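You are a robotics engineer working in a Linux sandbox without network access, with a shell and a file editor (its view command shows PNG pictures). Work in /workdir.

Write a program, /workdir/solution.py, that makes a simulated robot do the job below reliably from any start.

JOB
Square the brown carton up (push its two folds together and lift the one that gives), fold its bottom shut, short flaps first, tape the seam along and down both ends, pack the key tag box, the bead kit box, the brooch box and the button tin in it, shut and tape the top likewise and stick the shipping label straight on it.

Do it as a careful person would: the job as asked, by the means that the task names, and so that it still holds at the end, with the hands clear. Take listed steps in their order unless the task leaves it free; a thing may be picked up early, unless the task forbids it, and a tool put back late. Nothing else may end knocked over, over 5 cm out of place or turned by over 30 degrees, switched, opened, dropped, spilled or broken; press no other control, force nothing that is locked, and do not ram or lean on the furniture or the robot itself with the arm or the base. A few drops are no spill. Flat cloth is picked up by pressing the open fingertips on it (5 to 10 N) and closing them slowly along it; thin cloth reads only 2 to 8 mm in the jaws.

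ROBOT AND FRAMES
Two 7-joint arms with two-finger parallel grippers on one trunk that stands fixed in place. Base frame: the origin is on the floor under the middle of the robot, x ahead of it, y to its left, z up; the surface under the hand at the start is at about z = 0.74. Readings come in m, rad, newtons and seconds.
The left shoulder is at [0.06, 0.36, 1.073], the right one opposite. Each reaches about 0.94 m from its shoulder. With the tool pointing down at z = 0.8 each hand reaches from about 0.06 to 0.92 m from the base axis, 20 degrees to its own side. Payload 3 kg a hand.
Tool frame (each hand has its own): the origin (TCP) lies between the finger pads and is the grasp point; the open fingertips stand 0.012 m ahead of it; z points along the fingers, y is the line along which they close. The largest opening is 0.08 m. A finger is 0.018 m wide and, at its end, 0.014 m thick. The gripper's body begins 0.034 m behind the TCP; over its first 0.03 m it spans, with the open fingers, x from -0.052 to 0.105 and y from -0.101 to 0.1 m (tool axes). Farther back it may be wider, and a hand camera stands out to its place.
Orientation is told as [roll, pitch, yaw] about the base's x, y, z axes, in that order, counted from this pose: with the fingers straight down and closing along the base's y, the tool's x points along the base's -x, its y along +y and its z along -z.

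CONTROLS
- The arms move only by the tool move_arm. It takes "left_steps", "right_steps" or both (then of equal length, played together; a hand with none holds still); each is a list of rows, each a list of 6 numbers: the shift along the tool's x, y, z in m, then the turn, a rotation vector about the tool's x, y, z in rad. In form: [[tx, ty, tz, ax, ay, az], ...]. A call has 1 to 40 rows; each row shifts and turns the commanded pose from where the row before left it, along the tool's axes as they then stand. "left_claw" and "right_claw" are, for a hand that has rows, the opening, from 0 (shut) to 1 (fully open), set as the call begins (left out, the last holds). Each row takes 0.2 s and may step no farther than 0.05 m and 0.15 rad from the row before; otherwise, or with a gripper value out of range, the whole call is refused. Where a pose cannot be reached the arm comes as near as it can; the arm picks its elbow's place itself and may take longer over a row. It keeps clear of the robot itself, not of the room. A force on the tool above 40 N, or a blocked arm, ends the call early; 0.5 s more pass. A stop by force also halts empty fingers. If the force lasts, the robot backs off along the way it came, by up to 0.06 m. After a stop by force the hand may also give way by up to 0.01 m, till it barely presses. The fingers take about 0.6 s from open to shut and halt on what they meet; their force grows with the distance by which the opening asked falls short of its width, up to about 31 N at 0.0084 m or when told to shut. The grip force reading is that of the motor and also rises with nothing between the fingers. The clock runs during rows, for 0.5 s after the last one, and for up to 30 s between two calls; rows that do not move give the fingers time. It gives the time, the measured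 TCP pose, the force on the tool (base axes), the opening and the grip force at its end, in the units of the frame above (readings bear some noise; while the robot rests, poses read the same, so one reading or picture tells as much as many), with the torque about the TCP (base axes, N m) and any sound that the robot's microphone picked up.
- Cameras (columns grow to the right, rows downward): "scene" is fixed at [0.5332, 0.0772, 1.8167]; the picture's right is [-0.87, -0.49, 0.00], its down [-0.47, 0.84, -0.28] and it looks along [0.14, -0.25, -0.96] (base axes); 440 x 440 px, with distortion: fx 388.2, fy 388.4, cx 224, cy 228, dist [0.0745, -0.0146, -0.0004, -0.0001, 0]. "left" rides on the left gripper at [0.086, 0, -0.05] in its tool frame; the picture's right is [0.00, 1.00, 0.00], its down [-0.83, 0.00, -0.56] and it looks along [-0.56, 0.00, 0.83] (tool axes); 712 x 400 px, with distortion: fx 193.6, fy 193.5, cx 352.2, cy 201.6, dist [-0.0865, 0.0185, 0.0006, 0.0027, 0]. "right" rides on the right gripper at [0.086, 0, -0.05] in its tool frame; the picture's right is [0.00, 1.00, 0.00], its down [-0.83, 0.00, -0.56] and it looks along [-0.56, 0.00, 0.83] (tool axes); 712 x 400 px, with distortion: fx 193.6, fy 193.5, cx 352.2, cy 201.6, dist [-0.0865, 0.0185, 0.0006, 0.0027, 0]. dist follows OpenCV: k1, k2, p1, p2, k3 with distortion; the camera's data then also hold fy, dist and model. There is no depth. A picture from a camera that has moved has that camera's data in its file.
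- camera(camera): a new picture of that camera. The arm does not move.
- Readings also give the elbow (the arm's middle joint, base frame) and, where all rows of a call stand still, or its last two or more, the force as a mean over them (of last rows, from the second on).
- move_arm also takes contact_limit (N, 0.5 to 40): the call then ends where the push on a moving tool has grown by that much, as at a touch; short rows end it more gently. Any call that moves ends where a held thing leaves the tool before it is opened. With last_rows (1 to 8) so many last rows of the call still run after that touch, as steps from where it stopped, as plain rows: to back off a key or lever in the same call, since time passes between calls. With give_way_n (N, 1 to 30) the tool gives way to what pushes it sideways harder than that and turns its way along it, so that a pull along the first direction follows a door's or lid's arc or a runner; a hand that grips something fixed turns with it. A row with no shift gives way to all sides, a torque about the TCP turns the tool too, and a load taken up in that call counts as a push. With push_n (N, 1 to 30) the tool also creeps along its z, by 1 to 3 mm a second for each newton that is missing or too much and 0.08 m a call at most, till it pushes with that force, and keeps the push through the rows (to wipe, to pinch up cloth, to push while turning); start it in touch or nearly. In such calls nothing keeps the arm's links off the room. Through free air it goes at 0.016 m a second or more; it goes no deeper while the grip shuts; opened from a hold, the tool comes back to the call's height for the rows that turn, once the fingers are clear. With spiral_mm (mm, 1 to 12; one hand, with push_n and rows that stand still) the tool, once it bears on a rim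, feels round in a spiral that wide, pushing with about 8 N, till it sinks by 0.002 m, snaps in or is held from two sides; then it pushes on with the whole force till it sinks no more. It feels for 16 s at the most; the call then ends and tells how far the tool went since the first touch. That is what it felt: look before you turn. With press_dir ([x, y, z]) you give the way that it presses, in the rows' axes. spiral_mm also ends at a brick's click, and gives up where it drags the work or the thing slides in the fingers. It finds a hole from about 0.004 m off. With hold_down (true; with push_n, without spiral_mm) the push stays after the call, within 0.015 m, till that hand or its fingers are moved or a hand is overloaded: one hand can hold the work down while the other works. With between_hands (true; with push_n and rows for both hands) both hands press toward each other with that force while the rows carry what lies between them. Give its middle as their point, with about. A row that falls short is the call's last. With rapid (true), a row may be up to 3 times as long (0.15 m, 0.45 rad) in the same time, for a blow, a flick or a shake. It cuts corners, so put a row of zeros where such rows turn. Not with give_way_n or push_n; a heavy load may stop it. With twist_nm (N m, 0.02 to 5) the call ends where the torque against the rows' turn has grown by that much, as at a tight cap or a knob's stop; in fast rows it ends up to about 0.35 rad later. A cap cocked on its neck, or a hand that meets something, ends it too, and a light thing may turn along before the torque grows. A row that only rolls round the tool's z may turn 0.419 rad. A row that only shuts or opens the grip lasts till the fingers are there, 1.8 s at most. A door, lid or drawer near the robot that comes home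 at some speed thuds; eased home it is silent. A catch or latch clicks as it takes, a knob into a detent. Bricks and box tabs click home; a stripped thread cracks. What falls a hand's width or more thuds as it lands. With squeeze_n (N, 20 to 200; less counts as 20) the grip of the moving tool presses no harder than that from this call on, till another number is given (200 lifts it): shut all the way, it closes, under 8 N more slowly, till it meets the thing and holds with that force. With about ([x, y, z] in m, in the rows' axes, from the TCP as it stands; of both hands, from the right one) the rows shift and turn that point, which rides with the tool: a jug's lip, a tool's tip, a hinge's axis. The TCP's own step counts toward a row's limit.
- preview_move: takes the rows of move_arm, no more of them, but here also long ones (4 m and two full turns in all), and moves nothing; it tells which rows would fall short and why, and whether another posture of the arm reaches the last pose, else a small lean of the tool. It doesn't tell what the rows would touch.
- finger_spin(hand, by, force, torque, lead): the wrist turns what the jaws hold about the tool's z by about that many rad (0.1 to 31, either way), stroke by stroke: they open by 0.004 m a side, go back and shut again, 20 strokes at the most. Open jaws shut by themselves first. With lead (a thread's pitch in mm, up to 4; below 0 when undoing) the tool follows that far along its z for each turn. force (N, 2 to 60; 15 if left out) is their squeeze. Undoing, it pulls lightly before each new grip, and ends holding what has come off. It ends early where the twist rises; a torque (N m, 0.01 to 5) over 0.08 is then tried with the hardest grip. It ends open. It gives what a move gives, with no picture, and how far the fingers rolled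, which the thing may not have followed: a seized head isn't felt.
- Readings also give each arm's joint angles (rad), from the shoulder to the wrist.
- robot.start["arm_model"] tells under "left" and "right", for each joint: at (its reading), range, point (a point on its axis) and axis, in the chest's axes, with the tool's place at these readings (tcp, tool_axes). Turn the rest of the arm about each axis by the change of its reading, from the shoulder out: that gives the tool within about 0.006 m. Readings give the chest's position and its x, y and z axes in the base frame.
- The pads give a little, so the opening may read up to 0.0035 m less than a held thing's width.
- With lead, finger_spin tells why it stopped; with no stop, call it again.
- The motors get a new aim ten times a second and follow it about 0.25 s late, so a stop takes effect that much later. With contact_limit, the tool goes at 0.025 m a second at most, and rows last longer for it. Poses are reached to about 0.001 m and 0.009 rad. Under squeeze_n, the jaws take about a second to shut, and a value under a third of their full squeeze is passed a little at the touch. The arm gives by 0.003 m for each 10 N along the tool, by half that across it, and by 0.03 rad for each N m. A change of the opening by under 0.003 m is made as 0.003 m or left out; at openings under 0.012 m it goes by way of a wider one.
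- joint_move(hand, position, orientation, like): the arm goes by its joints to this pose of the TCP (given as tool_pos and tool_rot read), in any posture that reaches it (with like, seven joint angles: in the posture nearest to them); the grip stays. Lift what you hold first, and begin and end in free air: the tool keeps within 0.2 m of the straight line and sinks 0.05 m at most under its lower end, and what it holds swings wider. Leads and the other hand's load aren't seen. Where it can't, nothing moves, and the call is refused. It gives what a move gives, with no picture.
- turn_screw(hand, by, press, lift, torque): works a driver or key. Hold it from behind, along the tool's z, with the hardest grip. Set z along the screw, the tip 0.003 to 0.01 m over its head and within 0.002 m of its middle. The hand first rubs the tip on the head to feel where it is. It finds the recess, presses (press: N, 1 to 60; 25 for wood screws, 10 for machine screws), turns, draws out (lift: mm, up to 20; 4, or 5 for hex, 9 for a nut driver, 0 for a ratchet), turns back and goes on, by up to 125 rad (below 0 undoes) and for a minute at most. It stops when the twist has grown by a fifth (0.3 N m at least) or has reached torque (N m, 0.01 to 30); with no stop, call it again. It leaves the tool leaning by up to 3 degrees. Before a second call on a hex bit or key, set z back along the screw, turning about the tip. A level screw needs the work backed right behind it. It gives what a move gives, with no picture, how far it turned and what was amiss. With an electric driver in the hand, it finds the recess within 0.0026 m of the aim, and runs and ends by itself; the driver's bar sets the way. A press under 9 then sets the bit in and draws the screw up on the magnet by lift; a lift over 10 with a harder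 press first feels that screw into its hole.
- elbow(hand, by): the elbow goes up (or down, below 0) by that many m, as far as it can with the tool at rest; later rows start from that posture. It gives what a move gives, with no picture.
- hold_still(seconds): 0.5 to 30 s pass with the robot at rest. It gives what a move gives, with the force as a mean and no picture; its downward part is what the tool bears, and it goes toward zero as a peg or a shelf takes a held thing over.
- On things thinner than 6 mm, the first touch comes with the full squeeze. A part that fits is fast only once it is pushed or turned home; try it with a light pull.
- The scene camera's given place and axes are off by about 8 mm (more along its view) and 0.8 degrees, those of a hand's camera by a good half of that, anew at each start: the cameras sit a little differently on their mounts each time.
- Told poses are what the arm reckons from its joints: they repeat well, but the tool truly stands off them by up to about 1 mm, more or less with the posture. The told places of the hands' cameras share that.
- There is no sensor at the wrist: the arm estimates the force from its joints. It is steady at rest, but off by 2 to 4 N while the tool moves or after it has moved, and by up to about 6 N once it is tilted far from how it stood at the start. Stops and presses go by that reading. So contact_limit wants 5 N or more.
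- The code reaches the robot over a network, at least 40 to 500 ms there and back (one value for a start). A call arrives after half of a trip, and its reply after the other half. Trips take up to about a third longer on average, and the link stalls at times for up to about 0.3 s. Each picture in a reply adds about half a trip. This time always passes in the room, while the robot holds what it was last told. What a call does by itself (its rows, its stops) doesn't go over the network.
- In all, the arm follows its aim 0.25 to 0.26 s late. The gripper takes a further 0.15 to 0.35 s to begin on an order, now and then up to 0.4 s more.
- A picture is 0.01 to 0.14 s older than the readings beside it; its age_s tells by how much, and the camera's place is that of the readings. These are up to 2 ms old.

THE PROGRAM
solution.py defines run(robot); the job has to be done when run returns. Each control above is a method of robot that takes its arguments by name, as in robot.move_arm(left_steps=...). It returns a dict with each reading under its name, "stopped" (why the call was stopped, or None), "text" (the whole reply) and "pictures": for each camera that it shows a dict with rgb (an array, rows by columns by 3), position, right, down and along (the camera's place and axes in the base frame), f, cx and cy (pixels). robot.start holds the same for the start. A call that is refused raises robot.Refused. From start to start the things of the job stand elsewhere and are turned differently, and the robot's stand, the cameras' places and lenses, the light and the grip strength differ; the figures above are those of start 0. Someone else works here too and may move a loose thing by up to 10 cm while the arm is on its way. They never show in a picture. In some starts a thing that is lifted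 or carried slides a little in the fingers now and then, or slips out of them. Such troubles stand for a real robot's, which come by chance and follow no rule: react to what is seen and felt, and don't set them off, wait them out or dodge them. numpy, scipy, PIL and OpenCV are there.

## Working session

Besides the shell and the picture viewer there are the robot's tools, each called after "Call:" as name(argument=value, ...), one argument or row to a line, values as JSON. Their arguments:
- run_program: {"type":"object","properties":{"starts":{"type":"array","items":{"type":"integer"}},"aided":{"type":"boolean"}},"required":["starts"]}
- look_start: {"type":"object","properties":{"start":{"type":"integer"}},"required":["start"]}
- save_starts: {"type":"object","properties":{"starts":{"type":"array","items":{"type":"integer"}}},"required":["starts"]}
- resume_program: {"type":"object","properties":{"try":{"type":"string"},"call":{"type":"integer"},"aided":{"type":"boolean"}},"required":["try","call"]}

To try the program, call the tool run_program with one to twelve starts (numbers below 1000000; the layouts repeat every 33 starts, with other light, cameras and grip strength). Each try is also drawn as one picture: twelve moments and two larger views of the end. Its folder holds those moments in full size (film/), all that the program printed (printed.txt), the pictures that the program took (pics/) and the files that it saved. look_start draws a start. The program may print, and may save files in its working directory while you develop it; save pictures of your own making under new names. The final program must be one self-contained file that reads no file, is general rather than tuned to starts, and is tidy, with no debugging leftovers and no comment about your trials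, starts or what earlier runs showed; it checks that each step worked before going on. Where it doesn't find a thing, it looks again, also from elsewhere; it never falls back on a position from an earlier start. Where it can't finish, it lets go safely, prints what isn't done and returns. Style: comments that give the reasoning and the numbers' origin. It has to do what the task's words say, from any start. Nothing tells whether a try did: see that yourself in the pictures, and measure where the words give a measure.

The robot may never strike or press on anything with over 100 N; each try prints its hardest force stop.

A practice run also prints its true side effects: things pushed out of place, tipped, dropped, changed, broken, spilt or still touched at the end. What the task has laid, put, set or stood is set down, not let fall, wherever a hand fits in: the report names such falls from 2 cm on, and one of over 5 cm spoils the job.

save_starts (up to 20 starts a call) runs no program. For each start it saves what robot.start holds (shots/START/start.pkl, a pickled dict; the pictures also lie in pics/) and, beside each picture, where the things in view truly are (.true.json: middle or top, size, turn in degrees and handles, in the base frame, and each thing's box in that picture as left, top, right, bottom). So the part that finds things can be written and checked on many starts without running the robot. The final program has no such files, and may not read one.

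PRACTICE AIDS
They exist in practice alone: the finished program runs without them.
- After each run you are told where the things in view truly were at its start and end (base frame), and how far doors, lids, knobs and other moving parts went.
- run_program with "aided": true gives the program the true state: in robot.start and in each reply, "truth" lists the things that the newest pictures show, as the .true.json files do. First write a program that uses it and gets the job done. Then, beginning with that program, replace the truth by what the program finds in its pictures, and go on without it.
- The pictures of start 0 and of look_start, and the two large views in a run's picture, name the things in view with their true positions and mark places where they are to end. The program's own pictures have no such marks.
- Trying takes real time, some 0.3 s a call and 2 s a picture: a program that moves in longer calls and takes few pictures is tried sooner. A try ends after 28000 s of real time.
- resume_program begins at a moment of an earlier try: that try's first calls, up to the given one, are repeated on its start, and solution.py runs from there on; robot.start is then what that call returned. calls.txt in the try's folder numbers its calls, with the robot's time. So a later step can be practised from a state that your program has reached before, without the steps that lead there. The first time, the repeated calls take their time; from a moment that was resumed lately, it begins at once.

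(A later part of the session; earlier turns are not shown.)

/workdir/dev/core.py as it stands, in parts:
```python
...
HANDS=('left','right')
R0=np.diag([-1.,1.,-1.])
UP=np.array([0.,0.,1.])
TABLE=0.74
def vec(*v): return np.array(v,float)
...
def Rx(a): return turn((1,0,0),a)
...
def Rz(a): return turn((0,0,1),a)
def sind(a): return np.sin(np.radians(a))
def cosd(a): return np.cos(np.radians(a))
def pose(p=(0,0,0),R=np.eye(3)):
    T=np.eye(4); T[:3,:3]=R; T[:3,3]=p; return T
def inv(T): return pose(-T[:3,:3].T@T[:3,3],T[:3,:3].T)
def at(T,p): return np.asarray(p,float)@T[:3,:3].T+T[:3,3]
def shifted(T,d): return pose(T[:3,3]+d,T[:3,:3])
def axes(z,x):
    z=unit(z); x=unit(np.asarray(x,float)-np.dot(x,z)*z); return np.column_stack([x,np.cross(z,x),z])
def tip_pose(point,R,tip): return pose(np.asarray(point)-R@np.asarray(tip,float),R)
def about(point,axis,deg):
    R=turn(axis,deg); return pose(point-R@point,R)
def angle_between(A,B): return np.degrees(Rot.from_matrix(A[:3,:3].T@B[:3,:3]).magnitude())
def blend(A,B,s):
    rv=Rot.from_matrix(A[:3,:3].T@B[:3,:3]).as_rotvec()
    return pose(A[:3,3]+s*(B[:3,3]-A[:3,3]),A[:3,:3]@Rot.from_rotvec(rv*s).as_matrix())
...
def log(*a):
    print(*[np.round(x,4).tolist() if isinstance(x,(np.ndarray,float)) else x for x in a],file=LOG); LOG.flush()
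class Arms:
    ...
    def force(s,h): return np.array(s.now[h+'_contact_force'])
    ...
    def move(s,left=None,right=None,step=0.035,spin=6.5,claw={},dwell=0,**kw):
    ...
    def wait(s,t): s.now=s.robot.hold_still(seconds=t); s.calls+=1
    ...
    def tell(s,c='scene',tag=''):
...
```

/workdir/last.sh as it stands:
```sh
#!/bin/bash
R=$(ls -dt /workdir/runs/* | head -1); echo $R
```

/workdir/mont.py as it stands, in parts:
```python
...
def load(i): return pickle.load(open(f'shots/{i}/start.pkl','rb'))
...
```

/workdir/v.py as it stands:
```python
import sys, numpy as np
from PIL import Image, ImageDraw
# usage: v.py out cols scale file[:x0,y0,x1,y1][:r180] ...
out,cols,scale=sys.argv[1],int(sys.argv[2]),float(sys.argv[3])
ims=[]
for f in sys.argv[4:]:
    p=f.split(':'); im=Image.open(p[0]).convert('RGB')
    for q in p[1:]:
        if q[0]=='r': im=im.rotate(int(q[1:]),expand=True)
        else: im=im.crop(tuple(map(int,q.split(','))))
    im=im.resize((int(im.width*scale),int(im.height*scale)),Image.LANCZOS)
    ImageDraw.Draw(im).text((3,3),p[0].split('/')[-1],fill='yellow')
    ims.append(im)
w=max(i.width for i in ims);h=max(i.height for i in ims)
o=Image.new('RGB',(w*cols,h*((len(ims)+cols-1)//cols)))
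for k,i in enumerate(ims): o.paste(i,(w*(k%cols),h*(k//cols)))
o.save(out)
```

Call:
run_program(
  starts=[4],
  aided=true,
)

```text
start 4: the program ran to its end; ended at 32 s after 29 calls; force stops 0; side effects: none; picture: runs/007_start4/film.png
truly, at the start (base frame, m): brown carton middle [0.578, -0.154, 0.742], turned -99.0 degrees; key tag box middle [0.502, 0.026, 0.754], turned -16.0 degrees; brown carton inside top [0.533, -0.147, 0.818], turned -99.0 degrees; bead kit box middle [0.46, 0.125, 0.757], turned -90.0 degrees; brooch box middle [0.652, 0.025, 0.756], turned 80.0 degrees; button tin middle [0.568, 0.123, 0.754], turned 123.0 degrees; shipping label middle [0.746, 0.017, 0.815], turned -105.0 degrees; brown carton back wall middle [0.554, -0.302, 0.751], turned to 178.0 degrees (shut 90.0, open 0.0); brown carton back top flap middle [0.642, -0.316, 0.751], turned to 0.0 degrees (shut 90.0, open 0.0); brown carton back bottom flap middle [0.467, -0.288, 0.751], turned to 0.0 degrees (shut 90.0, open 0.0); brown carton front top flap middle [0.665, -0.168, 0.742], turned to 0.0 degrees (shut 90.0, open 0.0); brown carton left wall middle [0.583, -0.119, 0.748], turned to 2.0 degrees (shut 90.0, open 0.0); brown carton front bottom flap middle [0.49, -0.14, 0.742], turned to 0.0 degrees (shut 90.0, open 0.0); brown carton left top flap middle [0.667, -0.132, 0.748], turned to 0.0 degrees (shut 90.0, open 0.0); label feeder middle [0.771, 0.01, 0.777], turned -105.0 degrees; red tape gun middle [0.596, -0.574, 0.769], turned 10.0 degrees
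truly, at the end (base frame, m): brown carton middle [0.59, -0.058, 0.795], turned -98.0 degrees; key tag box middle [0.502, 0.026, 0.754], turned -16.0 degrees; brown carton inside top [0.54, -0.088, 0.862], turned -98.0 degrees; bead kit box middle [0.46, 0.125, 0.757], turned -90.0 degrees; brooch box middle [0.652, 0.025, 0.756], turned 80.0 degrees; shipping label middle [0.746, 0.017, 0.815], turned -105.0 degrees; brown carton left wall middle [0.592, -0.037, 0.855], turned to 31.3 degrees (shut 90.0, open 0.0); brown carton back wall middle [0.569, -0.208, 0.805], turned to 148.7 degrees (shut 90.0, open 0.0); brown carton right bottom flap middle [0.482, -0.217, 0.746], turned to 0.9 degrees (shut 90.0, open 0.0); brown carton left top flap middle [0.677, -0.049, 0.855], turned to 0.0 degrees (shut 90.0, open 0.0); brown carton left bottom flap middle [0.508, -0.026, 0.855], turned to 0.0 degrees (shut 90.0, open 0.0); brown carton back bottom flap middle [0.481, -0.196, 0.805], turned to -0.0 degrees (shut 90.0, open 0.0); brown carton back top flap middle [0.657, -0.22, 0.805], turned to -0.0 degrees (shut 90.0, open 0.0); brown carton front top flap middle [0.678, -0.071, 0.795], turned to 1.3 degrees (shut 90.0, open 0.0); brown carton front bottom flap middle [0.502, -0.046, 0.795], turned to 0.4 degrees (shut 90.0, open 0.0); red tape gun middle [0.596, -0.574, 0.769], turned 10.0 degrees
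truly, parts that move: brown carton back wall turns from 90 (shut) to 0 (open) degrees: 178 at the start, 87 to 178 on the way, 148.7 at the end; brown carton back top flap turns from 90 (shut) to 0 (open) degrees: 0 at the start, 0 to 0 on the way, -0 at the end; brown carton back bottom flap turns from 90 (shut) to 0 (open) degrees: 0 at the start, 0 to 0 on the way, -0 at the end; brown carton front top flap turns from 90 (shut) to 0 (open) degrees: 0 at the start, 0 to 1.3 on the way, 1.3 at the end; brown carton left wall turns from 90 (shut) to 0 (open) degrees: 2 at the start, 2 to 93 on the way, 31.3 at the end; brown carton front bottom flap turns from 90 (shut) to 0 (open) degrees: 0 at the start, 0 to 0.4 on the way, 0.4 at the end; brown carton left top flap turns from 90 (shut) to 0 (open) degrees: 0 at the start, 0 to 0 on the way, 0 at the end; brown carton left bottom flap turns from 90 (shut) to 0 (open) degrees: 0 at the start, 0 to 0 on the way, 0 at the end
```

```bash
cd /workdir; R=$(./last.sh); echo $R; cat $R/log.txt | sed 's/T \[[^]]*\] //'
```

```text
/workdir/runs/007_start4
#1 t4 L [0.5988, -0.025, 0.8329] err [0.3, -0.4, 0.9] 0.3 F [0.4, 0.8, 0.3] w 0.0401 0.1
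#1 t4 R [0.5336, -0.4348, 0.8322] err [0.0, -0.3, 0.2] 0.2 F [0.1, 0.4, -0.4] w 0.0401 0.1
#2 t6 L [0.5976, -0.0248, 0.7531] err [-0.9, -0.2, 0.1] 0.3 F [0.6, 0.4, -0.9] w 0.0401 0.1
#2 t6 R [0.5336, -0.4352, 0.7531] err [0.0, -0.7, 0.1] 0.2 F [-0.5, 0.5, 0.4] w 0.0401 0.1
#3 t8 L [0.5971, -0.0368, 0.7533] err [1.1, 3.6, 0.3] 0.5 F [0.8, 8.7, 0.9] w 0.0401 0.4
#3 t8 R [0.5362, -0.4193, 0.7534] err [-0.3, -3.6, 0.4] 0.2 F [-2.2, -7.4, -0.9] w 0.0401 0.1
#4 t8 L [0.5968, -0.0369, 0.764] err [0.8, 3.7, -0.5] 0.6 F [1.3, 8.8, -2.0] w 0.0401 0.4
#4 t8 R [0.5362, -0.4194, 0.7531] err [-0.4, -3.8, 0.1] 0.2 F [-2.4, -8.0, -1.8] w 0.0401 0.0
  TRUTH#5 3 babo=0 bato=0 bawa=178 brown carton [0.577, -0.154, 0.749] yaw -99.0 tilt 2 frbo=0 frto=0 lebo=0 leto=0 lewa=2 red tape gun [0.596, -0.574, 0.769] yaw 10.0 tilt 0
#6 t10 L [0.5968, -0.0363, 0.7744] err [0.9, 4.7, -1.6] 0.5 F [2.0, 10.2, -0.6] w 0.0401 0.4
#6 t10 R [0.5359, -0.4186, 0.7525] err [-0.7, -3.5, -0.5] 0.1 F [-2.1, -10.4, -1.6] w 0.0401 0.1
  TRUTH#7 6 babo=0 bato=0 bawa=178 brown carton [0.577, -0.153, 0.756] yaw -99.0 tilt 3 frbo=0 frto=0 lebo=0 leto=0 lewa=2 red tape gun [0.596, -0.574, 0.769] yaw 10.0 tilt 0
#8 t11 L [0.5975, -0.0367, 0.79] err [1.8, 5.4, -1.2] 0.5 F [1.1, 11.6, -0.9] w 0.0401 0.8
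#8 t11 R [0.5357, -0.4178, 0.7527] err [-1.1, -3.7, -0.3] 0.2 F [-1.7, -11.7, -2.2] w 0.0401 0.0
  TRUTH#9 10 babo=0 bato=0 bawa=178 brown carton [0.578, -0.153, 0.767] yaw -99.0 tilt 6 frbo=0 frto=0 lebo=0 leto=0 lewa=2 red tape gun [0.596, -0.574, 0.769] yaw 10.0 tilt 0
#10 t13 L [0.5964, -0.0399, 0.8283] err [1.0, 4.2, 0.1] 0.3 F [0.8, 9.1, 0.6] w 0.0401 0.3
#10 t13 R [0.5365, -0.416, 0.7525] err [-0.6, -3.9, -0.5] 0.2 F [-3.1, -12.0, -1.4] w 0.0401 0.1
  TRUTH#11 20 babo=0 bato=0 bawa=178 brown carton [0.577, -0.154, 0.793] yaw -99.0 tilt 12 frbo=0 frto=0 lebo=0 leto=0 lewa=2 red tape gun [0.596, -0.574, 0.769] yaw 10.0 tilt 0
#12 t14 L [0.5972, -0.0439, 0.858] err [3.1, 8.4, 1.0] 0.6 F [3.1, 19.4, 3.7] w 0.0401 0.3
#12 t14 R [0.5368, -0.4128, 0.7522] err [-1.6, -8.7, -0.8] 0.4 F [-3.7, -22.3, -2.3] w 0.0401 0.2
  TRUTH#13 30 babo=0 bato=0 bawa=178 brown carton [0.578, -0.155, 0.814] yaw -99.0 tilt 16 frbo=0 frto=0 lebo=0 leto=0 lewa=2 red tape gun [0.596, -0.574, 0.769] yaw 10.0 tilt 0
#14 t17 L [0.5935, -0.0657, 0.9044] err [2.2, 4.2, 1.8] 0.2 F [0.8, 10.7, 1.9] w 0.0401 0.0
#14 t17 R [0.5403, -0.393, 0.7542] err [-0.5, -4.2, -0.2] 1.0 F [-2.6, -11.2, -2.0] w 0.0401 0.3
  TRUTH#15 45 babo=-0 bato=-0 bawa=135 brown carton [0.578, -0.153, 0.817] yaw -99.0 tilt 43 frto=0 lebo=-0 leto=-0 lewa=45 ribo=-0 riwa=45
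#16 t19 L [0.5898, -0.0895, 0.9419] err [2.1, 3.3, 4.4] 0.2 F [1.4, 9.5, 4.9] w 0.0401 0.2
#16 t19 R [0.5443, -0.3733, 0.756] err [0.3, -4.7, 0.3] 0.8 F [-1.8, -10.6, -2.8] w 0.0401 0.1
  TRUTH#17 60 babo=-0 bato=-0 bawa=118 brown carton [0.579, -0.154, 0.836] yaw -99.0 tilt 58 frto=0 lebo=-0 leto=-0 lewa=62 ribo=-0 riwa=62
#18 t21 L [0.585, -0.1178, 0.9662] err [1.5, 1.6, 6.7] 0.2 F [1.2, 8.5, 9.7] w 0.0401 0.5
#18 t21 R [0.5485, -0.3487, 0.7564] err [0.5, -5.0, 0.4] 0.6 F [-3.0, -8.3, -1.2] w 0.0398 0.0
  TRUTH#19 75 babo=-0 bato=-0 bawa=102 brown carton [0.578, -0.155, 0.849] yaw -99.0 tilt 74 frbo=-0 frto=0 lebo=-0 leto=-0 lewa=78 ribo=-0
#20 t22 L [0.5811, -0.1428, 0.9746] err [1.5, 1.4, 7.7] 0.2 F [2.2, 5.0, 8.1] w 0.0401 0.3
#20 t22 R [0.5521, -0.3236, 0.756] err [0.4, -3.8, 0.6] 0.8 F [-1.5, -6.8, -0.7] w 0.0398 0.0
  TRUTH#21 88 babo=-0 bato=-0 bawa=87 brown carton [0.578, -0.155, 0.853] yaw -99.0 tilt 88 frbo=-0 frto=0 lebo=-0 leto=-0 lewa=93 ribo=-0
  TRUTH#22  babo=-0 bato=-0 bawa=87 brown carton [0.578, -0.155, 0.853] yaw -99.0 tilt 88 frto=0 lebo=-0 leto=-0 lewa=93 ribo=-0 rito=1 riwa=93
  TRUTH#23  babo=-0 bato=-0 bawa=87 brown carton [0.578, -0.155, 0.853] yaw -99.0 tilt 88 frbo=-0 frto=0 lebo=-0 leto=-0 lewa=93 red tape gun [0.596, -0.574, 0.769] yaw 10.0 tilt 0 ribo=-0 rito=1 riwa=93
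#24 t25 L [0.5876, -0.0957, 0.9685] err [0.2, -0.9, 1.6] 0.2 F [0.5, 0.2, 0.4] w 0.0401 0.2
  TRUTH#25  babo=-0 bato=-0 bawa=99 brown carton [0.581, -0.129, 0.85] yaw -99.0 tilt 76 frbo=-0 frto=0 lebo=-0 leto=-0 lewa=81 ribo=-0 rito=1 riwa=81
#26 t28 L [0.5979, -0.0262, 0.9681] err [-0.4, -0.5, 1.2] 0.1 F [-0.1, -0.8, 0.1] w 0.0401 0.2
  TRUTH#27  babo=-0 bato=-0 bawa=149 brown carton [0.59, -0.058, 0.795] yaw -98.0 tilt 29 frto=1 lebo=0 leto=0 lewa=31 ribo=1 rito=1 riwa=31
  TRUTH#29  babo=-0 bato=-0 bawa=149 brown carton [0.59, -0.058, 0.795] yaw -98.0 tilt 29 frto=1 lebo=0 leto=0 lewa=31 ribo=1 rito=1 riwa=31
```

```bash
cd /workdir; cat > dev/e3.py <<'EOF'
def run(robot):
    b=Arms(robot)
    t=b.truth['brown carton']
    C=pose((*t['centre'][:2],TABLE),Rz(t['yaw']))   # x: left fold -> right fold, y: to the top flaps
    ex=C[:3,0]; ey=C[:3,1]
    def Lp(x,z,tilt):   # camera outward
        R=axes(-UP*cosd(tilt)+ex*sind(tilt),-ex)
        return tip_pose(at(C,(x,0,z)),R,(-0.009,0,0.012))
    def Rp(x,z,tilt):   # camera inward
        R=axes(-UP*cosd(tilt)-ex*sind(tilt),-ex)
        return tip_pose(at(C,(x,0,z+0.018*sind(tilt))),R,(0.009,0,0.012))
    b.move(left=Lp(-0.122,0.08,0),right=Rp(0.275,0.08,0),claw={'left':0.04,'right':0.04})
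    b.move(left=Lp(-0.122,0.001,0),right=Rp(0.275,0.001,0),step=0.01)
    b.move(left=Lp(-0.111+0.003,0.001,0),right=Rp(0.261-0.003,0.001,0),step=0.004)
    # small lift, then growing push
    z=0.03
    xl=0.261-np.sqrt(0.372**2-z**2)
    for pre in (0.003,0.006,0.008,0.010,0.012,0.014):
        b.move(left=Lp(xl+pre,0.001+z,0),right=Rp(0.261-pre,0.001,0),step=0.004)
    b.tell('scene')
    def at_angle(a,pre=0.004):
        sh=0.22*(1-cosd(a))*0.5
        return Lp(0.111+pre-sh-0.222*cosd(a),0.001+0.22*sind(a)-0.004,0),Rp(0.261-pre-sh,0.001,max(0,a-35))
    def goto(seq,pre=0.004):
        P=[at_angle(a,pre) for a in seq]
        b.move(left=[p[0] for p in P],right=[p[1] for p in P],step=0.01)
    goto([25,30]); b.tell(); goto([40,50,60]); b.tell('scene','60')
    b.wait(10); log(b.force('left'),b.force('right')); b.tell('scene','held')
    goto([50,40]);goto([30]); b.tell(); goto([20],0.002); b.tell()
    b.move(left=shifted(b.aim['left'],-0.04*ex),step=0.005);b.tell('scene','free')
    b.wait(10); b.tell('scene','free 10 s')
    b.tell('right'); b.tell('left')
EOF
cat dev/core.py dev/e3.py > solution.py
```

```text
(no output)
```

Call:
run_program(
  starts=[4],
  aided=true,
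)

```text
start 4: the program ran to its end; ended at 47 s after 27 calls; force stops 0; side effects: none; picture: runs/008_start4/film.png
truly, at the start (base frame, m): brown carton middle [0.578, -0.154, 0.742], turned -99.0 degrees; key tag box middle [0.502, 0.026, 0.754], turned -16.0 degrees; brown carton inside top [0.533, -0.147, 0.818], turned -99.0 degrees; bead kit box middle [0.46, 0.125, 0.757], turned -90.0 degrees; brooch box middle [0.652, 0.025, 0.756], turned 80.0 degrees; button tin middle [0.568, 0.123, 0.754], turned 123.0 degrees; shipping label middle [0.746, 0.017, 0.815], turned -105.0 degrees; brown carton back wall middle [0.554, -0.302, 0.751], turned to 178.0 degrees (shut 90.0, open 0.0); brown carton back top flap middle [0.642, -0.316, 0.751], turned to 0.0 degrees (shut 90.0, open 0.0); brown carton back bottom flap middle [0.467, -0.288, 0.751], turned to 0.0 degrees (shut 90.0, open 0.0); brown carton front top flap middle [0.665, -0.168, 0.742], turned to 0.0 degrees (shut 90.0, open 0.0); brown carton left wall middle [0.583, -0.119, 0.748], turned to 2.0 degrees (shut 90.0, open 0.0); brown carton front bottom flap middle [0.49, -0.14, 0.742], turned to 0.0 degrees (shut 90.0, open 0.0); brown carton left top flap middle [0.667, -0.132, 0.748], turned to 0.0 degrees (shut 90.0, open 0.0); label feeder middle [0.771, 0.01, 0.777], turned -105.0 degrees; red tape gun middle [0.596, -0.574, 0.769], turned 10.0 degrees
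truly, at the end (base frame, m): brown carton middle [0.579, -0.142, 0.742], turned -99.0 degrees; key tag box middle [0.502, 0.026, 0.754], turned -16.0 degrees; brown carton inside top [0.535, -0.135, 0.819], turned -99.0 degrees; bead kit box middle [0.46, 0.125, 0.757], turned -90.0 degrees; brooch box middle [0.652, 0.025, 0.756], turned 80.0 degrees; button tin middle [0.568, 0.123, 0.754], turned 123.0 degrees; shipping label middle [0.746, 0.017, 0.815], turned -105.0 degrees; brown carton right wall middle [0.551, -0.322, 0.764], turned to 17.2 degrees (shut 90.0, open 0.0); brown carton left wall middle [0.585, -0.103, 0.768], turned to 17.2 degrees (shut 90.0, open 0.0); brown carton right bottom flap middle [0.467, -0.309, 0.764], turned to 0.0 degrees (shut 90.0, open 0.0); brown carton back wall middle [0.557, -0.283, 0.79], turned to 162.8 degrees (shut 90.0, open 0.0); brown carton left top flap middle [0.669, -0.117, 0.768], turned to 0.1 degrees (shut 90.0, open 0.0); brown carton left bottom flap middle [0.501, -0.09, 0.768], turned to 0.1 degrees (shut 90.0, open 0.0); brown carton back bottom flap middle [0.469, -0.27, 0.79], turned to -0.0 degrees (shut 90.0, open 0.0); brown carton back top flap middle [0.645, -0.297, 0.79], turned to 0.0 degrees (shut 90.0, open 0.0); red tape gun middle [0.596, -0.574, 0.769], turned 10.0 degrees
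truly, parts that move: brown carton back wall turns from 90 (shut) to 0 (open) degrees: 178 at the start, 117.3 to 178 on the way, 162.8 at the end; brown carton back top flap turns from 90 (shut) to 0 (open) degrees: 0 at the start, 0 to 0 on the way, 0 at the end; brown carton back bottom flap turns from 90 (shut) to 0 (open) degrees: 0 at the start, 0 to 0 on the way, -0 at the end; brown carton front top flap turns from 90 (shut) to 0 (open) degrees: 0 at the start, 0 to 0 on the way, 0 at the end; brown carton left wall turns from 90 (shut) to 0 (open) degrees: 2 at the start, 2 to 62.7 on the way, 17.2 at the end; brown carton front bottom flap turns from 90 (shut) to 0 (open) degrees: 0 at the start, 0 to 0 on the way, -0 at the end; brown carton left top flap turns from 90 (shut) to 0 (open) degrees: 0 at the start, 0 to 0.1 on the way, 0.1 at the end; brown carton left bottom flap turns from 90 (shut) to 0 (open) degrees: 0 at the start, 0 to 0.1 on the way, 0.1 at the end
```

```bash
cd /workdir; R=$(./last.sh); echo $R; cat $R/log.txt | sed 's/T \[[^]]*\] //; s/red tape gun.*tilt 0//'; python3 v.py tmp/a.png 2 1.2 runs/006_start1/pics/012_right.png:130,0,580,400 runs/007_start4/pics/0*_left.png:130,0,580,400 2>/dev/null; ls runs/007_start4/pics | grep png | tr '\n' ' '
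```

```text
/workdir/runs/008_start4
#1 t4 L [0.5988, -0.0249, 0.8322] err [0.3, -0.3, 0.2] 0.3 F [0.4, 1.0, 0.3] w 0.0401 0.1
#1 t4 R [0.534, -0.4349, 0.832] err [0.4, -0.4, 0.0] 0.3 F [0.2, 0.4, -0.1] w 0.0401 0.1
#2 t6 L [0.5982, -0.0246, 0.7532] err [-0.3, 0.0, 0.2] 0.2 F [0.5, 0.6, -1.1] w 0.0401 0.1
#2 t6 R [0.5333, -0.4346, 0.7537] err [-0.3, -0.1, 0.7] 0.4 F [-0.5, 0.6, 0.2] w 0.0401 0.1
#3 t8 L [0.5965, -0.0365, 0.7535] err [0.2, 1.9, 0.5] 0.3 F [0.7, 4.5, -0.1] w 0.0401 0.0
#3 t8 R [0.5358, -0.4192, 0.7529] err [-0.4, -1.5, -0.1] 0.3 F [-1.4, -4.0, -1.1] w 0.0401 0.1
#4 t10 L [0.5967, -0.0377, 0.7828] err [0.6, 1.9, -0.2] 0.5 F [1.0, 4.9, -1.4] w 0.0401 0.0
#4 t10 R [0.5355, -0.4197, 0.7527] err [-0.7, -2.0, -0.3] 0.3 F [-1.3, -4.8, -1.9] w 0.0401 0.0
#5 t10 L [0.5974, -0.037, 0.7824] err [1.8, 5.6, -0.6] 0.8 F [1.8, 11.4, -0.9] w 0.0401 0.3
#5 t10 R [0.5362, -0.4191, 0.7529] err [-0.5, -4.4, -0.1] 0.3 F [-2.4, -11.5, -2.8] w 0.0401 0.1
#6 t11 L [0.5979, -0.0375, 0.7815] err [2.6, 7.1, -1.5] 1.0 F [2.3, 16.0, -0.6] w 0.0401 0.0
#6 t11 R [0.536, -0.419, 0.7526] err [-1.0, -6.2, -0.4] 0.4 F [-3.4, -16.1, -1.7] w 0.0401 0.1
#7 t12 L [0.5978, -0.0372, 0.7823] err [2.8, 9.4, -0.7] 1.0 F [2.7, 19.5, 0.3] w 0.0401 0.4
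#7 t12 R [0.5359, -0.4179, 0.7526] err [-1.4, -7.1, -0.4] 0.4 F [-3.7, -19.7, -2.5] w 0.0401 0.1
#8 t13 L [0.5983, -0.0375, 0.7818] err [3.6, 11.0, -1.2] 1.0 F [2.8, 22.9, 1.2] w 0.0401 0.3
#8 t13 R [0.5361, -0.4179, 0.7524] err [-1.5, -9.1, -0.6] 0.4 F [-4.8, -24.0, -2.3] w 0.0401 0.1
#9 t13 L [0.5993, -0.0377, 0.7823] err [4.9, 12.8, -0.7] 1.1 F [4.2, 26.8, 1.4] w 0.0401 0.1
#9 t13 R [0.5362, -0.4179, 0.7523] err [-1.8, -11.1, -0.7] 0.5 F [-4.5, -28.0, -1.4] w 0.0401 0.1
  TRUTH#10  babo=-0 bato=-0 bawa=171 brown carton [0.579, -0.154, 0.756] yaw -99.0 tilt 7 frbo=-0 frto=0 lebo=-0 leto=-0 lewa=9 
#11 t16 L [0.5959, -0.0498, 0.8608] err [2.1, 4.4, 1.8] 0.4 F [1.8, 10.7, 2.0] w 0.0398 0.0
#11 t16 R [0.5378, -0.4068, 0.7525] err [-0.9, -4.6, -0.5] 0.4 F [-2.3, -13.8, -0.5] w 0.0401 0.1
  TRUTH#12  babo=-0 bato=-0 bawa=149 brown carton [0.579, -0.153, 0.795] yaw -99.0 tilt 29 frbo=-0 frto=0 lebo=-0 leto=-0 lewa=31 ribo=-0
#13 t18 L [0.5901, -0.0907, 0.9438] err [2.7, 4.0, 4.3] 0.4 F [1.0, 12.6, 7.5] w 0.0401 0.4
#13 t18 R [0.5441, -0.3716, 0.7563] err [-0.2, -5.0, 0.6] 1.2 F [-4.1, -13.6, -2.1] w 0.0401 0.1
  TRUTH#14 60 babo=-0 bato=-0 bawa=117 brown carton [0.579, -0.153, 0.837] yaw -99.0 tilt 59 frto=0 lebo=-0 leto=-0 lewa=63 ribo=-0 riwa=63
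[1.4, 11.7, 7.5] [-3.4, -13.0, -1.8]
  TRUTH#16 held babo=-0 bato=-0 bawa=117 brown carton [0.579, -0.153, 0.837] yaw -99.0 tilt 59 frto=0 lebo=0 leto=0 lewa=63 ribo=-0 riwa=63
#17 t31 L [0.5956, -0.0602, 0.8951] err [3.6, 5.1, 4.7] 0.3 F [1.9, 13.7, 10.3] w 0.0401 0.1
#17 t31 R [0.5406, -0.3952, 0.7552] err [0.3, -2.9, 1.5] 0.6 F [-3.1, -8.3, 3.4] w 0.0401 0.1
#18 t32 L [0.5966, -0.0493, 0.8624] err [2.8, 4.9, 3.4] 0.3 F [2.9, 12.2, 6.9] w 0.0401 0.0
#18 t32 R [0.5388, -0.4052, 0.7554] err [0.1, -3.0, 2.4] 0.3 F [-1.9, -7.9, 2.5] w 0.0401 0.0
  TRUTH#19  babo=-0 bato=0 bawa=151 brown carton [0.579, -0.152, 0.796] yaw -99.0 tilt 29 frbo=-0 frto=0 lebo=0 leto=0 lewa=29 ribo=0
#20 t34 L [0.5963, -0.0412, 0.8253] err [0.9, 2.9, 1.1] 0.2 F [1.6, 6.4, 2.7] w 0.0401 0.1
#20 t34 R [0.5373, -0.4133, 0.7547] err [0.2, -1.2, 1.7] 0.3 F [-0.4, -5.5, 4.0] w 0.0401 0.1
  TRUTH#21  babo=0 bato=0 bawa=161 brown carton [0.578, -0.152, 0.777] yaw -99.0 tilt 19 frbo=-0 frto=0 lebo=0 leto=0 lewa=19 ribo=0
#22 t36 L [0.6017, -0.0053, 0.824] err [0.0, -0.7, -0.2] 0.1 F [-0.7, -0.1, -0.7] w 0.0401 0.1
  TRUTH#23 free babo=-0 bato=0 bawa=163 brown carton [0.579, -0.142, 0.742] yaw -99.0 tilt 0 lebo=0 leto=0 lewa=17  ribo=0
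  TRUTH#25 free 10 s babo=-0 bato=0 bawa=163 brown carton [0.579, -0.142, 0.742] yaw -99.0 tilt 0 lebo=0 leto=0 lewa=17  ribo=0
  TRUTH#26  babo=-0 bato=0 bawa=163 brown carton [0.579, -0.142, 0.742] yaw -99.0 tilt 0 lebo=0 leto=0 lewa=17  ribo=0 riwa=17
  TRUTH#27  babo=-0 bato=0 bawa=163 brown carton [0.579, -0.142, 0.742] yaw -99.0 tilt 0 lebo=0 leto=0 lewa=17  ribo=0 riwa=17
000_left.png 000_right.png 000_scene.png 006_scene.png 008_scene.png 010_scene.png 012_scene.png 014_scene.png 016_scene.png 018_scene.png 020_scene.png 022_scene.png 023_right.png 024_left.png 026_scene.png 028_scene.png 030_scene.png 
```

```bash
cd /workdir; cat > dev/e4.py <<'EOF'
def run(robot):
    b=Arms(robot)
    b.tell(); b.tell('left')
    t=b.truth['brown carton']; w=b.truth['back wall']
    ex=Rz(t['yaw'])[:,0]; ey=Rz(t['yaw'])[:,1]
    Cp=np.array(w['pivot']); log(Cp,w)
    def corner(th,dl=0,pre=0.005):
        D=np.sqrt(0.22**2+0.15**2+2*0.22*0.15*cosd(th))
        d0=np.degrees(np.arctan2(0.22*sind(th),0.15+0.22*cosd(th)))
        d=max(d0,dl) if dl<89 else dl
        u=-ex*cosd(d)+UP*sind(d)
        hd=max(d,42)
        R=axes(ex*cosd(hd)-UP*sind(hd),-ey)
        out=0.0035/sind(th/2)-0.006/np.tan(np.radians(th/2))
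        return tip_pose(Cp+u*(D+out-pre),R,(0,0,0.012))
    b.move(left=shifted(b.aim['left'],UP*0.03),claw={'left':0.012})
    b.move(left=corner(31,pre=-0.04))
    b.move(left=corner(31,pre=0.0),step=0.01); b.tell('left')
    b.move(left=[corner(a,pre=0.009) for a in (35,45,55,65,75,85)]+[corner(88,pre=0.012)],step=0.012); b.tell()
    b.move(right=shifted(b.aim['right'],ex*0.06+UP*0.04)); b.tell()
    b.move(right=pose((0.35,-0.55,1.0),b.aim['right'][:3,:3]))
    for top in (120,150,170):
        seq=[a for a in range(90,top+1,5)]
        b.move(left=[corner(a,90 if a>130 else 0,pre=0.008) for a in seq],step=0.012); b.tell('scene',top)
        if top<170:
            continue
    b.move(left=[corner(a,90,pre=0.004) for a in range(165,40,-10)],step=0.012); b.tell('scene','free')
    b.tell('left')
EOF
cat dev/core.py dev/e4.py > solution.py
```

```text
(no output)
```

Call:
resume_program(
  try="007_start4",
  call=28,
  aided=true,
)

```text
start 4: the program ran to its end; ended at 70 s after 21 calls; force stops 0; side effects: none; picture: runs/009_start4/film.png
truly, at the start (base frame, m): brown carton middle [0.578, -0.154, 0.742], turned -99.0 degrees; key tag box middle [0.502, 0.026, 0.754], turned -16.0 degrees; brown carton inside top [0.533, -0.147, 0.818], turned -99.0 degrees; bead kit box middle [0.46, 0.125, 0.757], turned -90.0 degrees; brooch box middle [0.652, 0.025, 0.756], turned 80.0 degrees; button tin middle [0.568, 0.123, 0.754], turned 123.0 degrees; shipping label middle [0.746, 0.017, 0.815], turned -105.0 degrees; brown carton back wall middle [0.554, -0.302, 0.751], turned to 178.0 degrees (shut 90.0, open 0.0); brown carton back top flap middle [0.642, -0.316, 0.751], turned to 0.0 degrees (shut 90.0, open 0.0); brown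 carton back bottom flap middle [0.467, -0.288, 0.751], turned to 0.0 degrees (shut 90.0, open 0.0); brown carton front top flap middle [0.665, -0.168, 0.742], turned to 0.0 degrees (shut 90.0, open 0.0); brown carton left wall middle [0.583, -0.119, 0.748], turned to 2.0 degrees (shut 90.0, open 0.0); brown carton front bottom flap middle [0.49, -0.14, 0.742], turned to 0.0 degrees (shut 90.0, open 0.0); brown carton left top flap middle [0.667, -0.132, 0.748], turned to 0.0 degrees (shut 90.0, open 0.0); label feeder middle [0.771, 0.01, 0.777], turned -105.0 degrees; red tape gun middle [0.596, -0.574, 0.769], turned 10.0 degrees
truly, at the end (base frame, m): brown carton middle [0.594, -0.046, 0.842], turned -99.0 degrees; key tag box middle [0.502, 0.026, 0.754], turned -16.0 degrees; brown carton inside top [0.539, -0.107, 0.875], turned -99.0 degrees; bead kit box middle [0.46, 0.125, 0.757], turned -90.0 degrees; brooch box middle [0.652, 0.025, 0.756], turned 80.0 degrees; button tin middle [0.568, 0.123, 0.754], turned 123.0 degrees; shipping label middle [0.746, 0.017, 0.815], turned -105.0 degrees; brown carton back wall middle [0.569, -0.197, 0.844], turned to 115.8 degrees (shut 90.0, open 0.0); brown carton back top flap middle [0.657, -0.212, 0.844], turned to -0.0 degrees (shut 90.0, open 0.0); brown carton back bottom flap middle [0.481, -0.183, 0.844], turned to -0.0 degrees (shut 90.0, open 0.0); brown carton left wall middle [0.589, -0.074, 0.944], turned to 64.2 degrees (shut 90.0, open 0.0); brown carton left top flap middle [0.673, -0.088, 0.944], turned to 0.0 degrees (shut 90.0, open 0.0); brown carton left bottom flap middle [0.506, -0.061, 0.944], turned to 0.0 degrees (shut 90.0, open 0.0); brown carton right wall middle [0.574, -0.169,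 0.742], turned to 64.2 degrees (shut 90.0, open 0.0); brown carton right bottom flap middle [0.49, -0.155, 0.742], turned to 0.8 degrees (shut 90.0, open 0.0); brown carton front top flap middle [0.682, -0.061, 0.842], turned to 1.3 degrees (shut 90.0, open 0.0)
truly, parts that move: brown carton back wall turns from 90 (shut) to 0 (open) degrees: 178 at the start, 51.4 to 178 on the way, 115.8 at the end; brown carton back top flap turns from 90 (shut) to 0 (open) degrees: 0 at the start, 0 to 0 on the way, -0 at the end; brown carton back bottom flap turns from 90 (shut) to 0 (open) degrees: 0 at the start, 0 to 0 on the way, -0 at the end; brown carton front top flap turns from 90 (shut) to 0 (open) degrees: 0 at the start, 0 to 1.3 on the way, 1.3 at the end; brown carton left wall turns from 90 (shut) to 0 (open) degrees: 2 at the start, 2 to 128.6 on the way, 64.2 at the end; brown carton front bottom flap turns from 90 (shut) to 0 (open) degrees: 0 at the start, 0 to 0.4 on the way, 0.4 at the end; brown carton left top flap turns from 90 (shut) to 0 (open) degrees: 0 at the start, 0 to 0 on the way, 0 at the end; brown carton left bottom flap turns from 90 (shut) to 0 (open) degrees: 0 at the start, 0 to 0 on the way, 0 at the end
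```

```bash
cd /workdir; R=$(./last.sh); echo $R; cat $R/log.txt | sed 's/T \[[^]]*\] //; s/red tape gun.*tilt 0//'
```

```text
/workdir/runs/009_start4
  TRUTH#1  babo=-0 bato=-0 bawa=149 brown carton [0.59, -0.058, 0.795] yaw -98.0 tilt 29 frbo=0 frto=1 lebo=0 leto=0 lewa=31 ribo=1
  TRUTH#2  babo=-0 bato=-0 bawa=149 brown carton [0.59, -0.058, 0.795] yaw -98.0 tilt 29 frbo=0 frto=1 lebo=0 leto=0 lewa=31 ribo=1
[0.556, -0.303, 0.75] {'name': 'brown carton back wall', 'centre': [0.569, -0.208, 0.805], 'moves': 'turns', 'axis': [-0.99, 0.14, 0.0], 'pivot': [0.556, -0.303, 0.75], 'now': 148.7, 'shut_open': [90.0, 0.0]}
#3 t34 L [0.5982, -0.0263, 0.9977] err [0.1, 0.1, -0.6] 0.0 F [-0.1, 0.2, 0.2] w 0.0119 0.1
#4 t37 L [0.6079, 0.0708, 0.8809] err [-0.6, 0.1, -0.4] 0.5 F [-2.3, -1.5, 2.7] w 0.0119 0.1
#5 t39 L [0.6037, 0.0344, 0.869] err [0.5, 1.3, 0.4] 0.7 F [-1.3, 1.8, 3.3] w 0.0122 0.4
  TRUTH#6  babo=-0 bato=-0 bawa=149 brown carton [0.59, -0.06, 0.795] yaw -98.0 tilt 29 frbo=0 frto=1 lebo=0 leto=0 lewa=31 ribo=1
#7 t44 L [0.5795, -0.1468, 0.9809] err [1.7, 0.7, 12.0] 0.5 F [-0.6, 3.9, 23.8] w 0.0099 0.0
  TRUTH#8  babo=-0 bato=-0 bawa=94 brown carton [0.578, -0.15, 0.853] yaw -99.0 tilt 86 frto=1 lebo=0 leto=0 lewa=86 ribo=1 riwa=86
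#9 t46 R [0.5434, -0.3788, 0.796] err [-0.0, 0.5, 0.2] 0.2 F [-0.3, 0.5, -0.7] w 0.0401 0.1
  TRUTH#10  babo=-0 bato=-0 bawa=94 brown carton [0.578, -0.15, 0.853] yaw -99.0 tilt 86 frbo=0 frto=1 lebo=0 leto=0 lewa=86 riwa=86
#11 t48 R [0.3509, -0.55, 0.9996] err [0.9, 0.0, -0.4] 0.1 F [-2.0, 2.1, -1.1] w 0.0401 0.1
#12 t51 L [0.561, -0.262, 0.9445] err [-0.7, 0.5, -0.5] 0.3 F [-1.3, 0.7, 1.0] w 0.0119 0.2
  TRUTH#13 120 babo=-0 bato=-0 bawa=56 brown carton [0.571, -0.19, 0.837] yaw 81.0 tilt 124 frbo=0 frto=1 lebo=0 leto=0 lewa=124 
#14 t57 L [0.557, -0.2873, 0.927] err [1.0, 15.7, 53.8] 4.4 F [-0.7, -0.5, 0.5] w 0.0119 0.0
  TRUTH#15 150 babo=-0 bato=-0 bawa=51 brown carton [0.571, -0.191, 0.85] yaw 80.0 tilt 145 frbo=0 frto=1 lebo=0 leto=0 lewa=129 
#17 t67 L [0.5567, -0.2902, 0.8884] err [0.7, 12.8, 54.6] 4.6 F [0.5, -0.1, 0.4] w 0.0119 0.1
  TRUTH#18 170 babo=-0 bato=-0 bawa=116 brown carton [0.594, -0.046, 0.842] yaw -99.0 tilt 64 frto=1 lebo=0 leto=0 lewa=64 ribo=1 riwa=64
#19 t70 L [0.5557, -0.2815, 0.9764] err [-0.3, 21.5, -119.1] 4.6 F [0.4, -0.7, 0.1] w 0.0119 0.0
  TRUTH#20 free babo=-0 bato=-0 bawa=116 brown carton [0.594, -0.046, 0.842] yaw -99.0 tilt 64 frbo=0 frto=1 lebo=0 leto=0 lewa=64 riwa=64
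  TRUTH#21  babo=-0 bato=-0 bawa=116 brown carton [0.594, -0.046, 0.842] yaw -99.0 tilt 64 frbo=0 frto=1 lebo=0 leto=0 lewa=64 riwa=64
```

```bash
cd /workdir; cat > dev/kin.py <<'EOF'
class Chain:
    def __init__(s,m,chest=vec(0,0,1.073)):
        s.q0=np.array(m['at']); s.lo,s.hi=np.array(m['range']).T
        s.pts=np.array(m['point'])+chest; s.ax=np.array(m['axis']); s.ax/=np.linalg.norm(s.ax,axis=1)[:,None]
        R=np.array(m['tool_axes']).T; u,_,v=np.linalg.svd(R); s.T0=pose(np.array(m['tcp'])+chest,u@v)
    def fk(s,q):
        T=np.eye(4); P=[];Ax=[]
        Rs=Rot.from_rotvec(s.ax*(q-s.q0)[:,None]).as_matrix()
        for i in range(7):
            P.append(T[:3,:3]@s.pts[i]+T[:3,3]); Ax.append(T[:3,:3]@s.ax[i])
            T=T@pose(s.pts[i]-Rs[i]@s.pts[i],Rs[i])
        return T@s.T0,np.array(P),np.array(Ax)
    def ik(s,T,q,iters=60,null=0.3):
        q=np.array(q,float); mid=(s.lo+s.hi)/2; half=(s.hi-s.lo)/2
        for it in range(iters):
            M,P,Ax=s.fk(q)
            e=np.r_[T[:3,3]-M[:3,3],0.3*Rot.from_matrix(T[:3,:3]@M[:3,:3].T).as_rotvec()]
            J=np.vstack([np.cross(Ax,M[:3,3]-P).T,0.3*Ax.T])
            Jp=J.T@np.linalg.inv(J@J.T+1e-4*np.eye(6))
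            u=(q-mid)/half
            g=-u**5/half
            dq=Jp@e
            if it<iters-8: dq=dq+(np.eye(7)-Jp@J)@g*null
            n=np.abs(dq).max()
            q=np.clip(q+dq*min(1,0.3/max(n,1e-9)),s.lo,s.hi)
        return q,np.linalg.norm(e)
    def margin(s,q): return np.minimum(q-s.lo,s.hi-q)
EOF
cat > kt.py <<'EOF'
import os; os.chdir('/workdir/tmp')
exec(open('/workdir/dev/core.py').read()); exec(open('/workdir/dev/kin.py').read())
S=pickle.load(open('/workdir/shots/1/start.pkl','rb'))
CH={h:Chain(S['arm_model'][h]) for h in HANDS}
np.set_printoptions(precision=2,suppress=True,linewidth=160)
def track(h,path,q=None,show=1,name=''):
    c=CH[h]; q=c.q0 if q is None else q
    T=c.fk(q)[0]; worst=0; mm=9
    for k,B in enumerate(path):
        n=max(1,int(max(np.linalg.norm(B[:3,3]-T[:3,3])/0.04,angle_between(T,B)/10)))
        for i in range(n):
            q,e=c.ik(blend(T,B,(i+1)/n),q,iters=14)
            worst=max(worst,e); mm=min(mm,c.margin(q).min())
        q,e=c.ik(B,q,iters=30); T=B
        if show:
            M,P,Ax=c.fk(q); print(name,h,k,q,'err %.3f'%e,'margin %.2f j%d'%(c.margin(q).min(),c.margin(q).argmin()+1),'elbow',P[3],'wrist',P[4])
    return q,worst,mm
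EOF
cat > t1.py <<'EOF'
from kt import *
print(CH['left'].fk(np.array([-0.944, 1.077, 0.618, 1.539, 0.628, 1.414, -2.335]))[0], Rx(-78)@Rz(-90)@R0)
for cx,cy in ((0.58,-0.2),(0.7,-0.1),(0.7,-0.3)):
  for h,sg in (('left',1),('right',-1)):
    psi=22
    z=vec(sind(psi),-sg*cosd(psi),0)
    T=pose((cx,cy+sg*0.09,0.9),axes(z,(-1,0,0)))
    c=vec(cx,cy,0.9)
    track(h,[T]+[about(c,(0,1,0),a)@T for a in (45,90)],name='%.2f %.2f'%(cx,cy))
EOF
python3 t1.py
```

```text
[[-0.    1.    0.01  0.66]
 [ 0.21  0.01 -0.98  0.45]
 [-0.98 -0.   -0.21  0.83]
 [ 0.    0.    0.    1.  ]] [[-0.    1.    0.  ]
 [ 0.21  0.   -0.98]
 [-0.98 -0.   -0.21]]
0.58 -0.20 left 0 [ 0.08  0.73  0.55  1.98  2.34  0.96 -1.48] err 0.000 margin 0.52 j5 elbow [0.32 0.3  1.26] wrist [0.5  0.08 0.99]
0.58 -0.20 left 1 [-0.04  0.75  0.76  1.89  2.08  0.53 -0.57] err 0.000 margin 0.78 j5 elbow [0.32 0.31 1.26] wrist [0.51 0.05 1.04]
0.58 -0.20 left 2 [-0.06  0.77  0.77  1.86  1.44  0.54  0.71] err 0.000 margin 0.95 j2 elbow [0.33 0.32 1.26] wrist [0.52 0.06 1.04]
0.58 -0.20 right 0 [-0.12  0.49 -0.15  2.31  1.72  1.59 -1.22] err 0.000 margin 0.73 j4 elbow [ 0.28 -0.4   1.31] wrist [ 0.47 -0.47  0.98]
0.58 -0.20 right 1 [-0.06  0.39 -0.15  2.29  1.54  1.35 -0.34] err 0.000 margin 0.74 j4 elbow [ 0.25 -0.38  1.34] wrist [ 0.49 -0.45  1.03]
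0.58 -0.20 right 2 [-0.03  0.44 -0.18  2.14  1.25  1.41  0.55] err 0.000 margin 0.89 j4 elbow [ 0.27 -0.38  1.33] wrist [ 0.53 -0.45  1.05]
0.70 -0.10 left 0 [-0.1   0.84  0.53  1.76  2.    0.93 -1.23] err 0.000 margin 0.87 j5 elbow [0.35 0.35 1.23] wrist [0.6  0.17 0.98]
0.70 -0.10 left 1 [-0.1   0.8   0.58  1.72  1.67  0.67 -0.21] err 0.000 margin 0.93 j2 elbow [0.34 0.34 1.24] wrist [0.6  0.15 1.02]
0.70 -0.10 left 2 [-0.01  0.81  0.44  1.61  1.25  0.86  0.9 ] err 0.000 margin 0.91 j2 elbow [0.34 0.33 1.24] wrist [0.63 0.16 1.03]
0.70 -0.10 right 0 [-0.16  0.68  0.16  1.94  1.83  1.31 -1.1 ] err 0.000 margin 1.03 j5 elbow [ 0.32 -0.39  1.27] wrist [ 0.59 -0.37  0.98]
0.70 -0.10 right 1 [-0.14  0.61  0.18  1.91  1.58  1.1  -0.18] err 0.000 margin 1.11 j2 elbow [ 0.31 -0.38  1.28] wrist [ 0.6  -0.35  1.02]
0.70 -0.10 right 2 [-0.1   0.68  0.12  1.74  1.25  1.23  0.78] err 0.000 margin 1.05 j2 elbow [ 0.32 -0.38  1.27] wrist [ 0.64 -0.36  1.04]
0.70 -0.30 left 0 [ 0.22  1.17  0.69  1.22  2.03  0.59 -1.28] err 0.000 margin 0.56 j2 elbow [0.36 0.24 1.14] wrist [ 0.6  -0.03  0.98]
0.70 -0.30 left 1 [ 0.32  1.09  0.57  1.19  1.63  0.42 -0.04] err 0.000 margin 0.64 j2 elbow [0.34 0.22 1.16] wrist [ 0.59 -0.05  1.02]
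0.70 -0.30 left 2 [0.44 1.09 0.31 1.08 1.28 0.74 1.15] err 0.000 margin 0.64 j2 elbow [0.34 0.2  1.15] wrist [ 0.62 -0.03  1.01]
0.70 -0.30 right 0 [-0.35  0.75 -0.03  1.81  1.59  1.58 -0.99] err 0.000 margin 0.98 j2 elbow [ 0.32 -0.46  1.25] wrist [ 0.58 -0.56  0.97]
0.70 -0.30 right 1 [-0.28  0.68 -0.07  1.78  1.39  1.43 -0.14] err 0.000 margin 1.05 j2 elbow [ 0.31 -0.44  1.27] wrist [ 0.6  -0.55  1.02]
0.70 -0.30 right 2 [-0.22  0.77 -0.14  1.56  1.15  1.58  0.73] err 0.000 margin 0.96 j2 elbow [ 0.33 -0.43  1.24] wrist [ 0.64 -0.56  1.04]
```

```bash
cd /workdir; cat > dev/cam.py <<'EOF'
class View:
    def __init__(s,pic):
        s.rgb=np.asarray(pic['rgb']); s.p=np.array(pic['position'],float)
        u,_,v=np.linalg.svd(np.array([pic['right'],pic['down'],pic['along']],float)); s.R=u@v
        s.K=np.array([[pic['f'],0,pic['cx']],[0,pic.get('fy',pic['f']),pic['cy']],[0,0,1.]])
        s.dist=np.array(pic.get('dist',np.zeros(5)),float)
    def project(s,P):
        q=(np.asarray(P,float)-s.p)@s.R.T
        z=np.where(q[...,2]>1e-3,q[...,2],np.nan)
        x,y=q[...,0]/z,q[...,1]/z; r2=x*x+y*y; k1,k2,p1,p2,k3=s.dist
        g=1+r2*(k1+r2*(k2+r2*k3))
        u=x*g+2*p1*x*y+p2*(r2+2*x*x); v=y*g+p1*(r2+2*y*y)+2*p2*x*y
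        return np.stack([s.K[0,0]*u+s.K[0,2],s.K[1,1]*v+s.K[1,2]],-1)
    def rays(s,px):
        px=np.asarray(px,float).reshape(-1,1,2)
        n=cv2.undistortPointsIter(px,s.K,s.dist,None,None,(cv2.TERM_CRITERIA_COUNT,30,0)).reshape(-1,2)
        return np.c_[n,np.ones(len(n))]@s.R
    def on_level(s,px,z):
        d=s.rays(px); return s.p+d*((z-s.p[2])/d[:,2])[:,None]
    def plan(s,T,xr,yr,res):
        X,Y=np.meshgrid(np.arange(xr[0],xr[1],res),np.arange(yr[0],yr[1],res))
        uv=np.nan_to_num(s.project(at(T,np.stack([X,Y,0*X],-1))),nan=-9).astype(np.float32)
        return cv2.remap(s.rgb,uv[...,0],uv[...,1],cv2.INTER_LINEAR)
EOF
cat >> kt.py <<'EOF'
exec(open('/workdir/dev/cam.py').read())
def loadview(f):
    f=f if f.startswith('/') else '/workdir/'+f
    d=json.load(open(f.replace('.png','.json'))); d['rgb']=np.array(Image.open(f).convert('RGB')); return View(d)
def grid(im,xr,yr,res,st=0.02,flip=True):
    im=im.copy()
    if flip: im=np.ascontiguousarray(im[::-1])
    H=im.shape[0]; o=im.copy()
    for x in np.arange(np.ceil(xr[0]/st)*st,xr[1],st):
        u=int(round((x-xr[0])/res)); cv2.line(o,(u,0),(u,H),(255,255,255),1); cv2.putText(im,'%d'%round(x*1000),(u+2,10),0,0.33,(255,255,0),1)
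    for y in np.arange(np.ceil(yr[0]/st)*st,yr[1],st):
        v=int(round((y-yr[0])/res)); v=H-1-v if flip else v; cv2.line(o,(0,v),(im.shape[1],v),(255,255,255),1); cv2.putText(im,'%d'%round(y*1000),(2,v-2),0,0.33,(255,255,0),1)
    return cv2.addWeighted(im,0.8,o,0.2,0)
def save(name,im): Image.fromarray(im).save('/workdir/tmp/'+name)
EOF
cat > t1.py <<'EOF'
from kt import *
G=pose((0.682,-0.465,0.74),Rz(4))
ims=[]
for f,z in (('017',0.055),('015',0.044),('022',0.055),('020',0.003)):
    v=loadview(f'runs/004_start1/pics/{f}_right.png')
    xr,yr=(-0.17,0.17),(-0.08,0.08)
    ims.append(grid(v.plan(shifted(G,UP*z),xr,yr,0.0005),xr,yr,0.0005))
save('a.png',np.vstack([np.hstack(ims[:2]),np.hstack(ims[2:])]))
EOF
python3 t1.py
```

```text
(no output)
```

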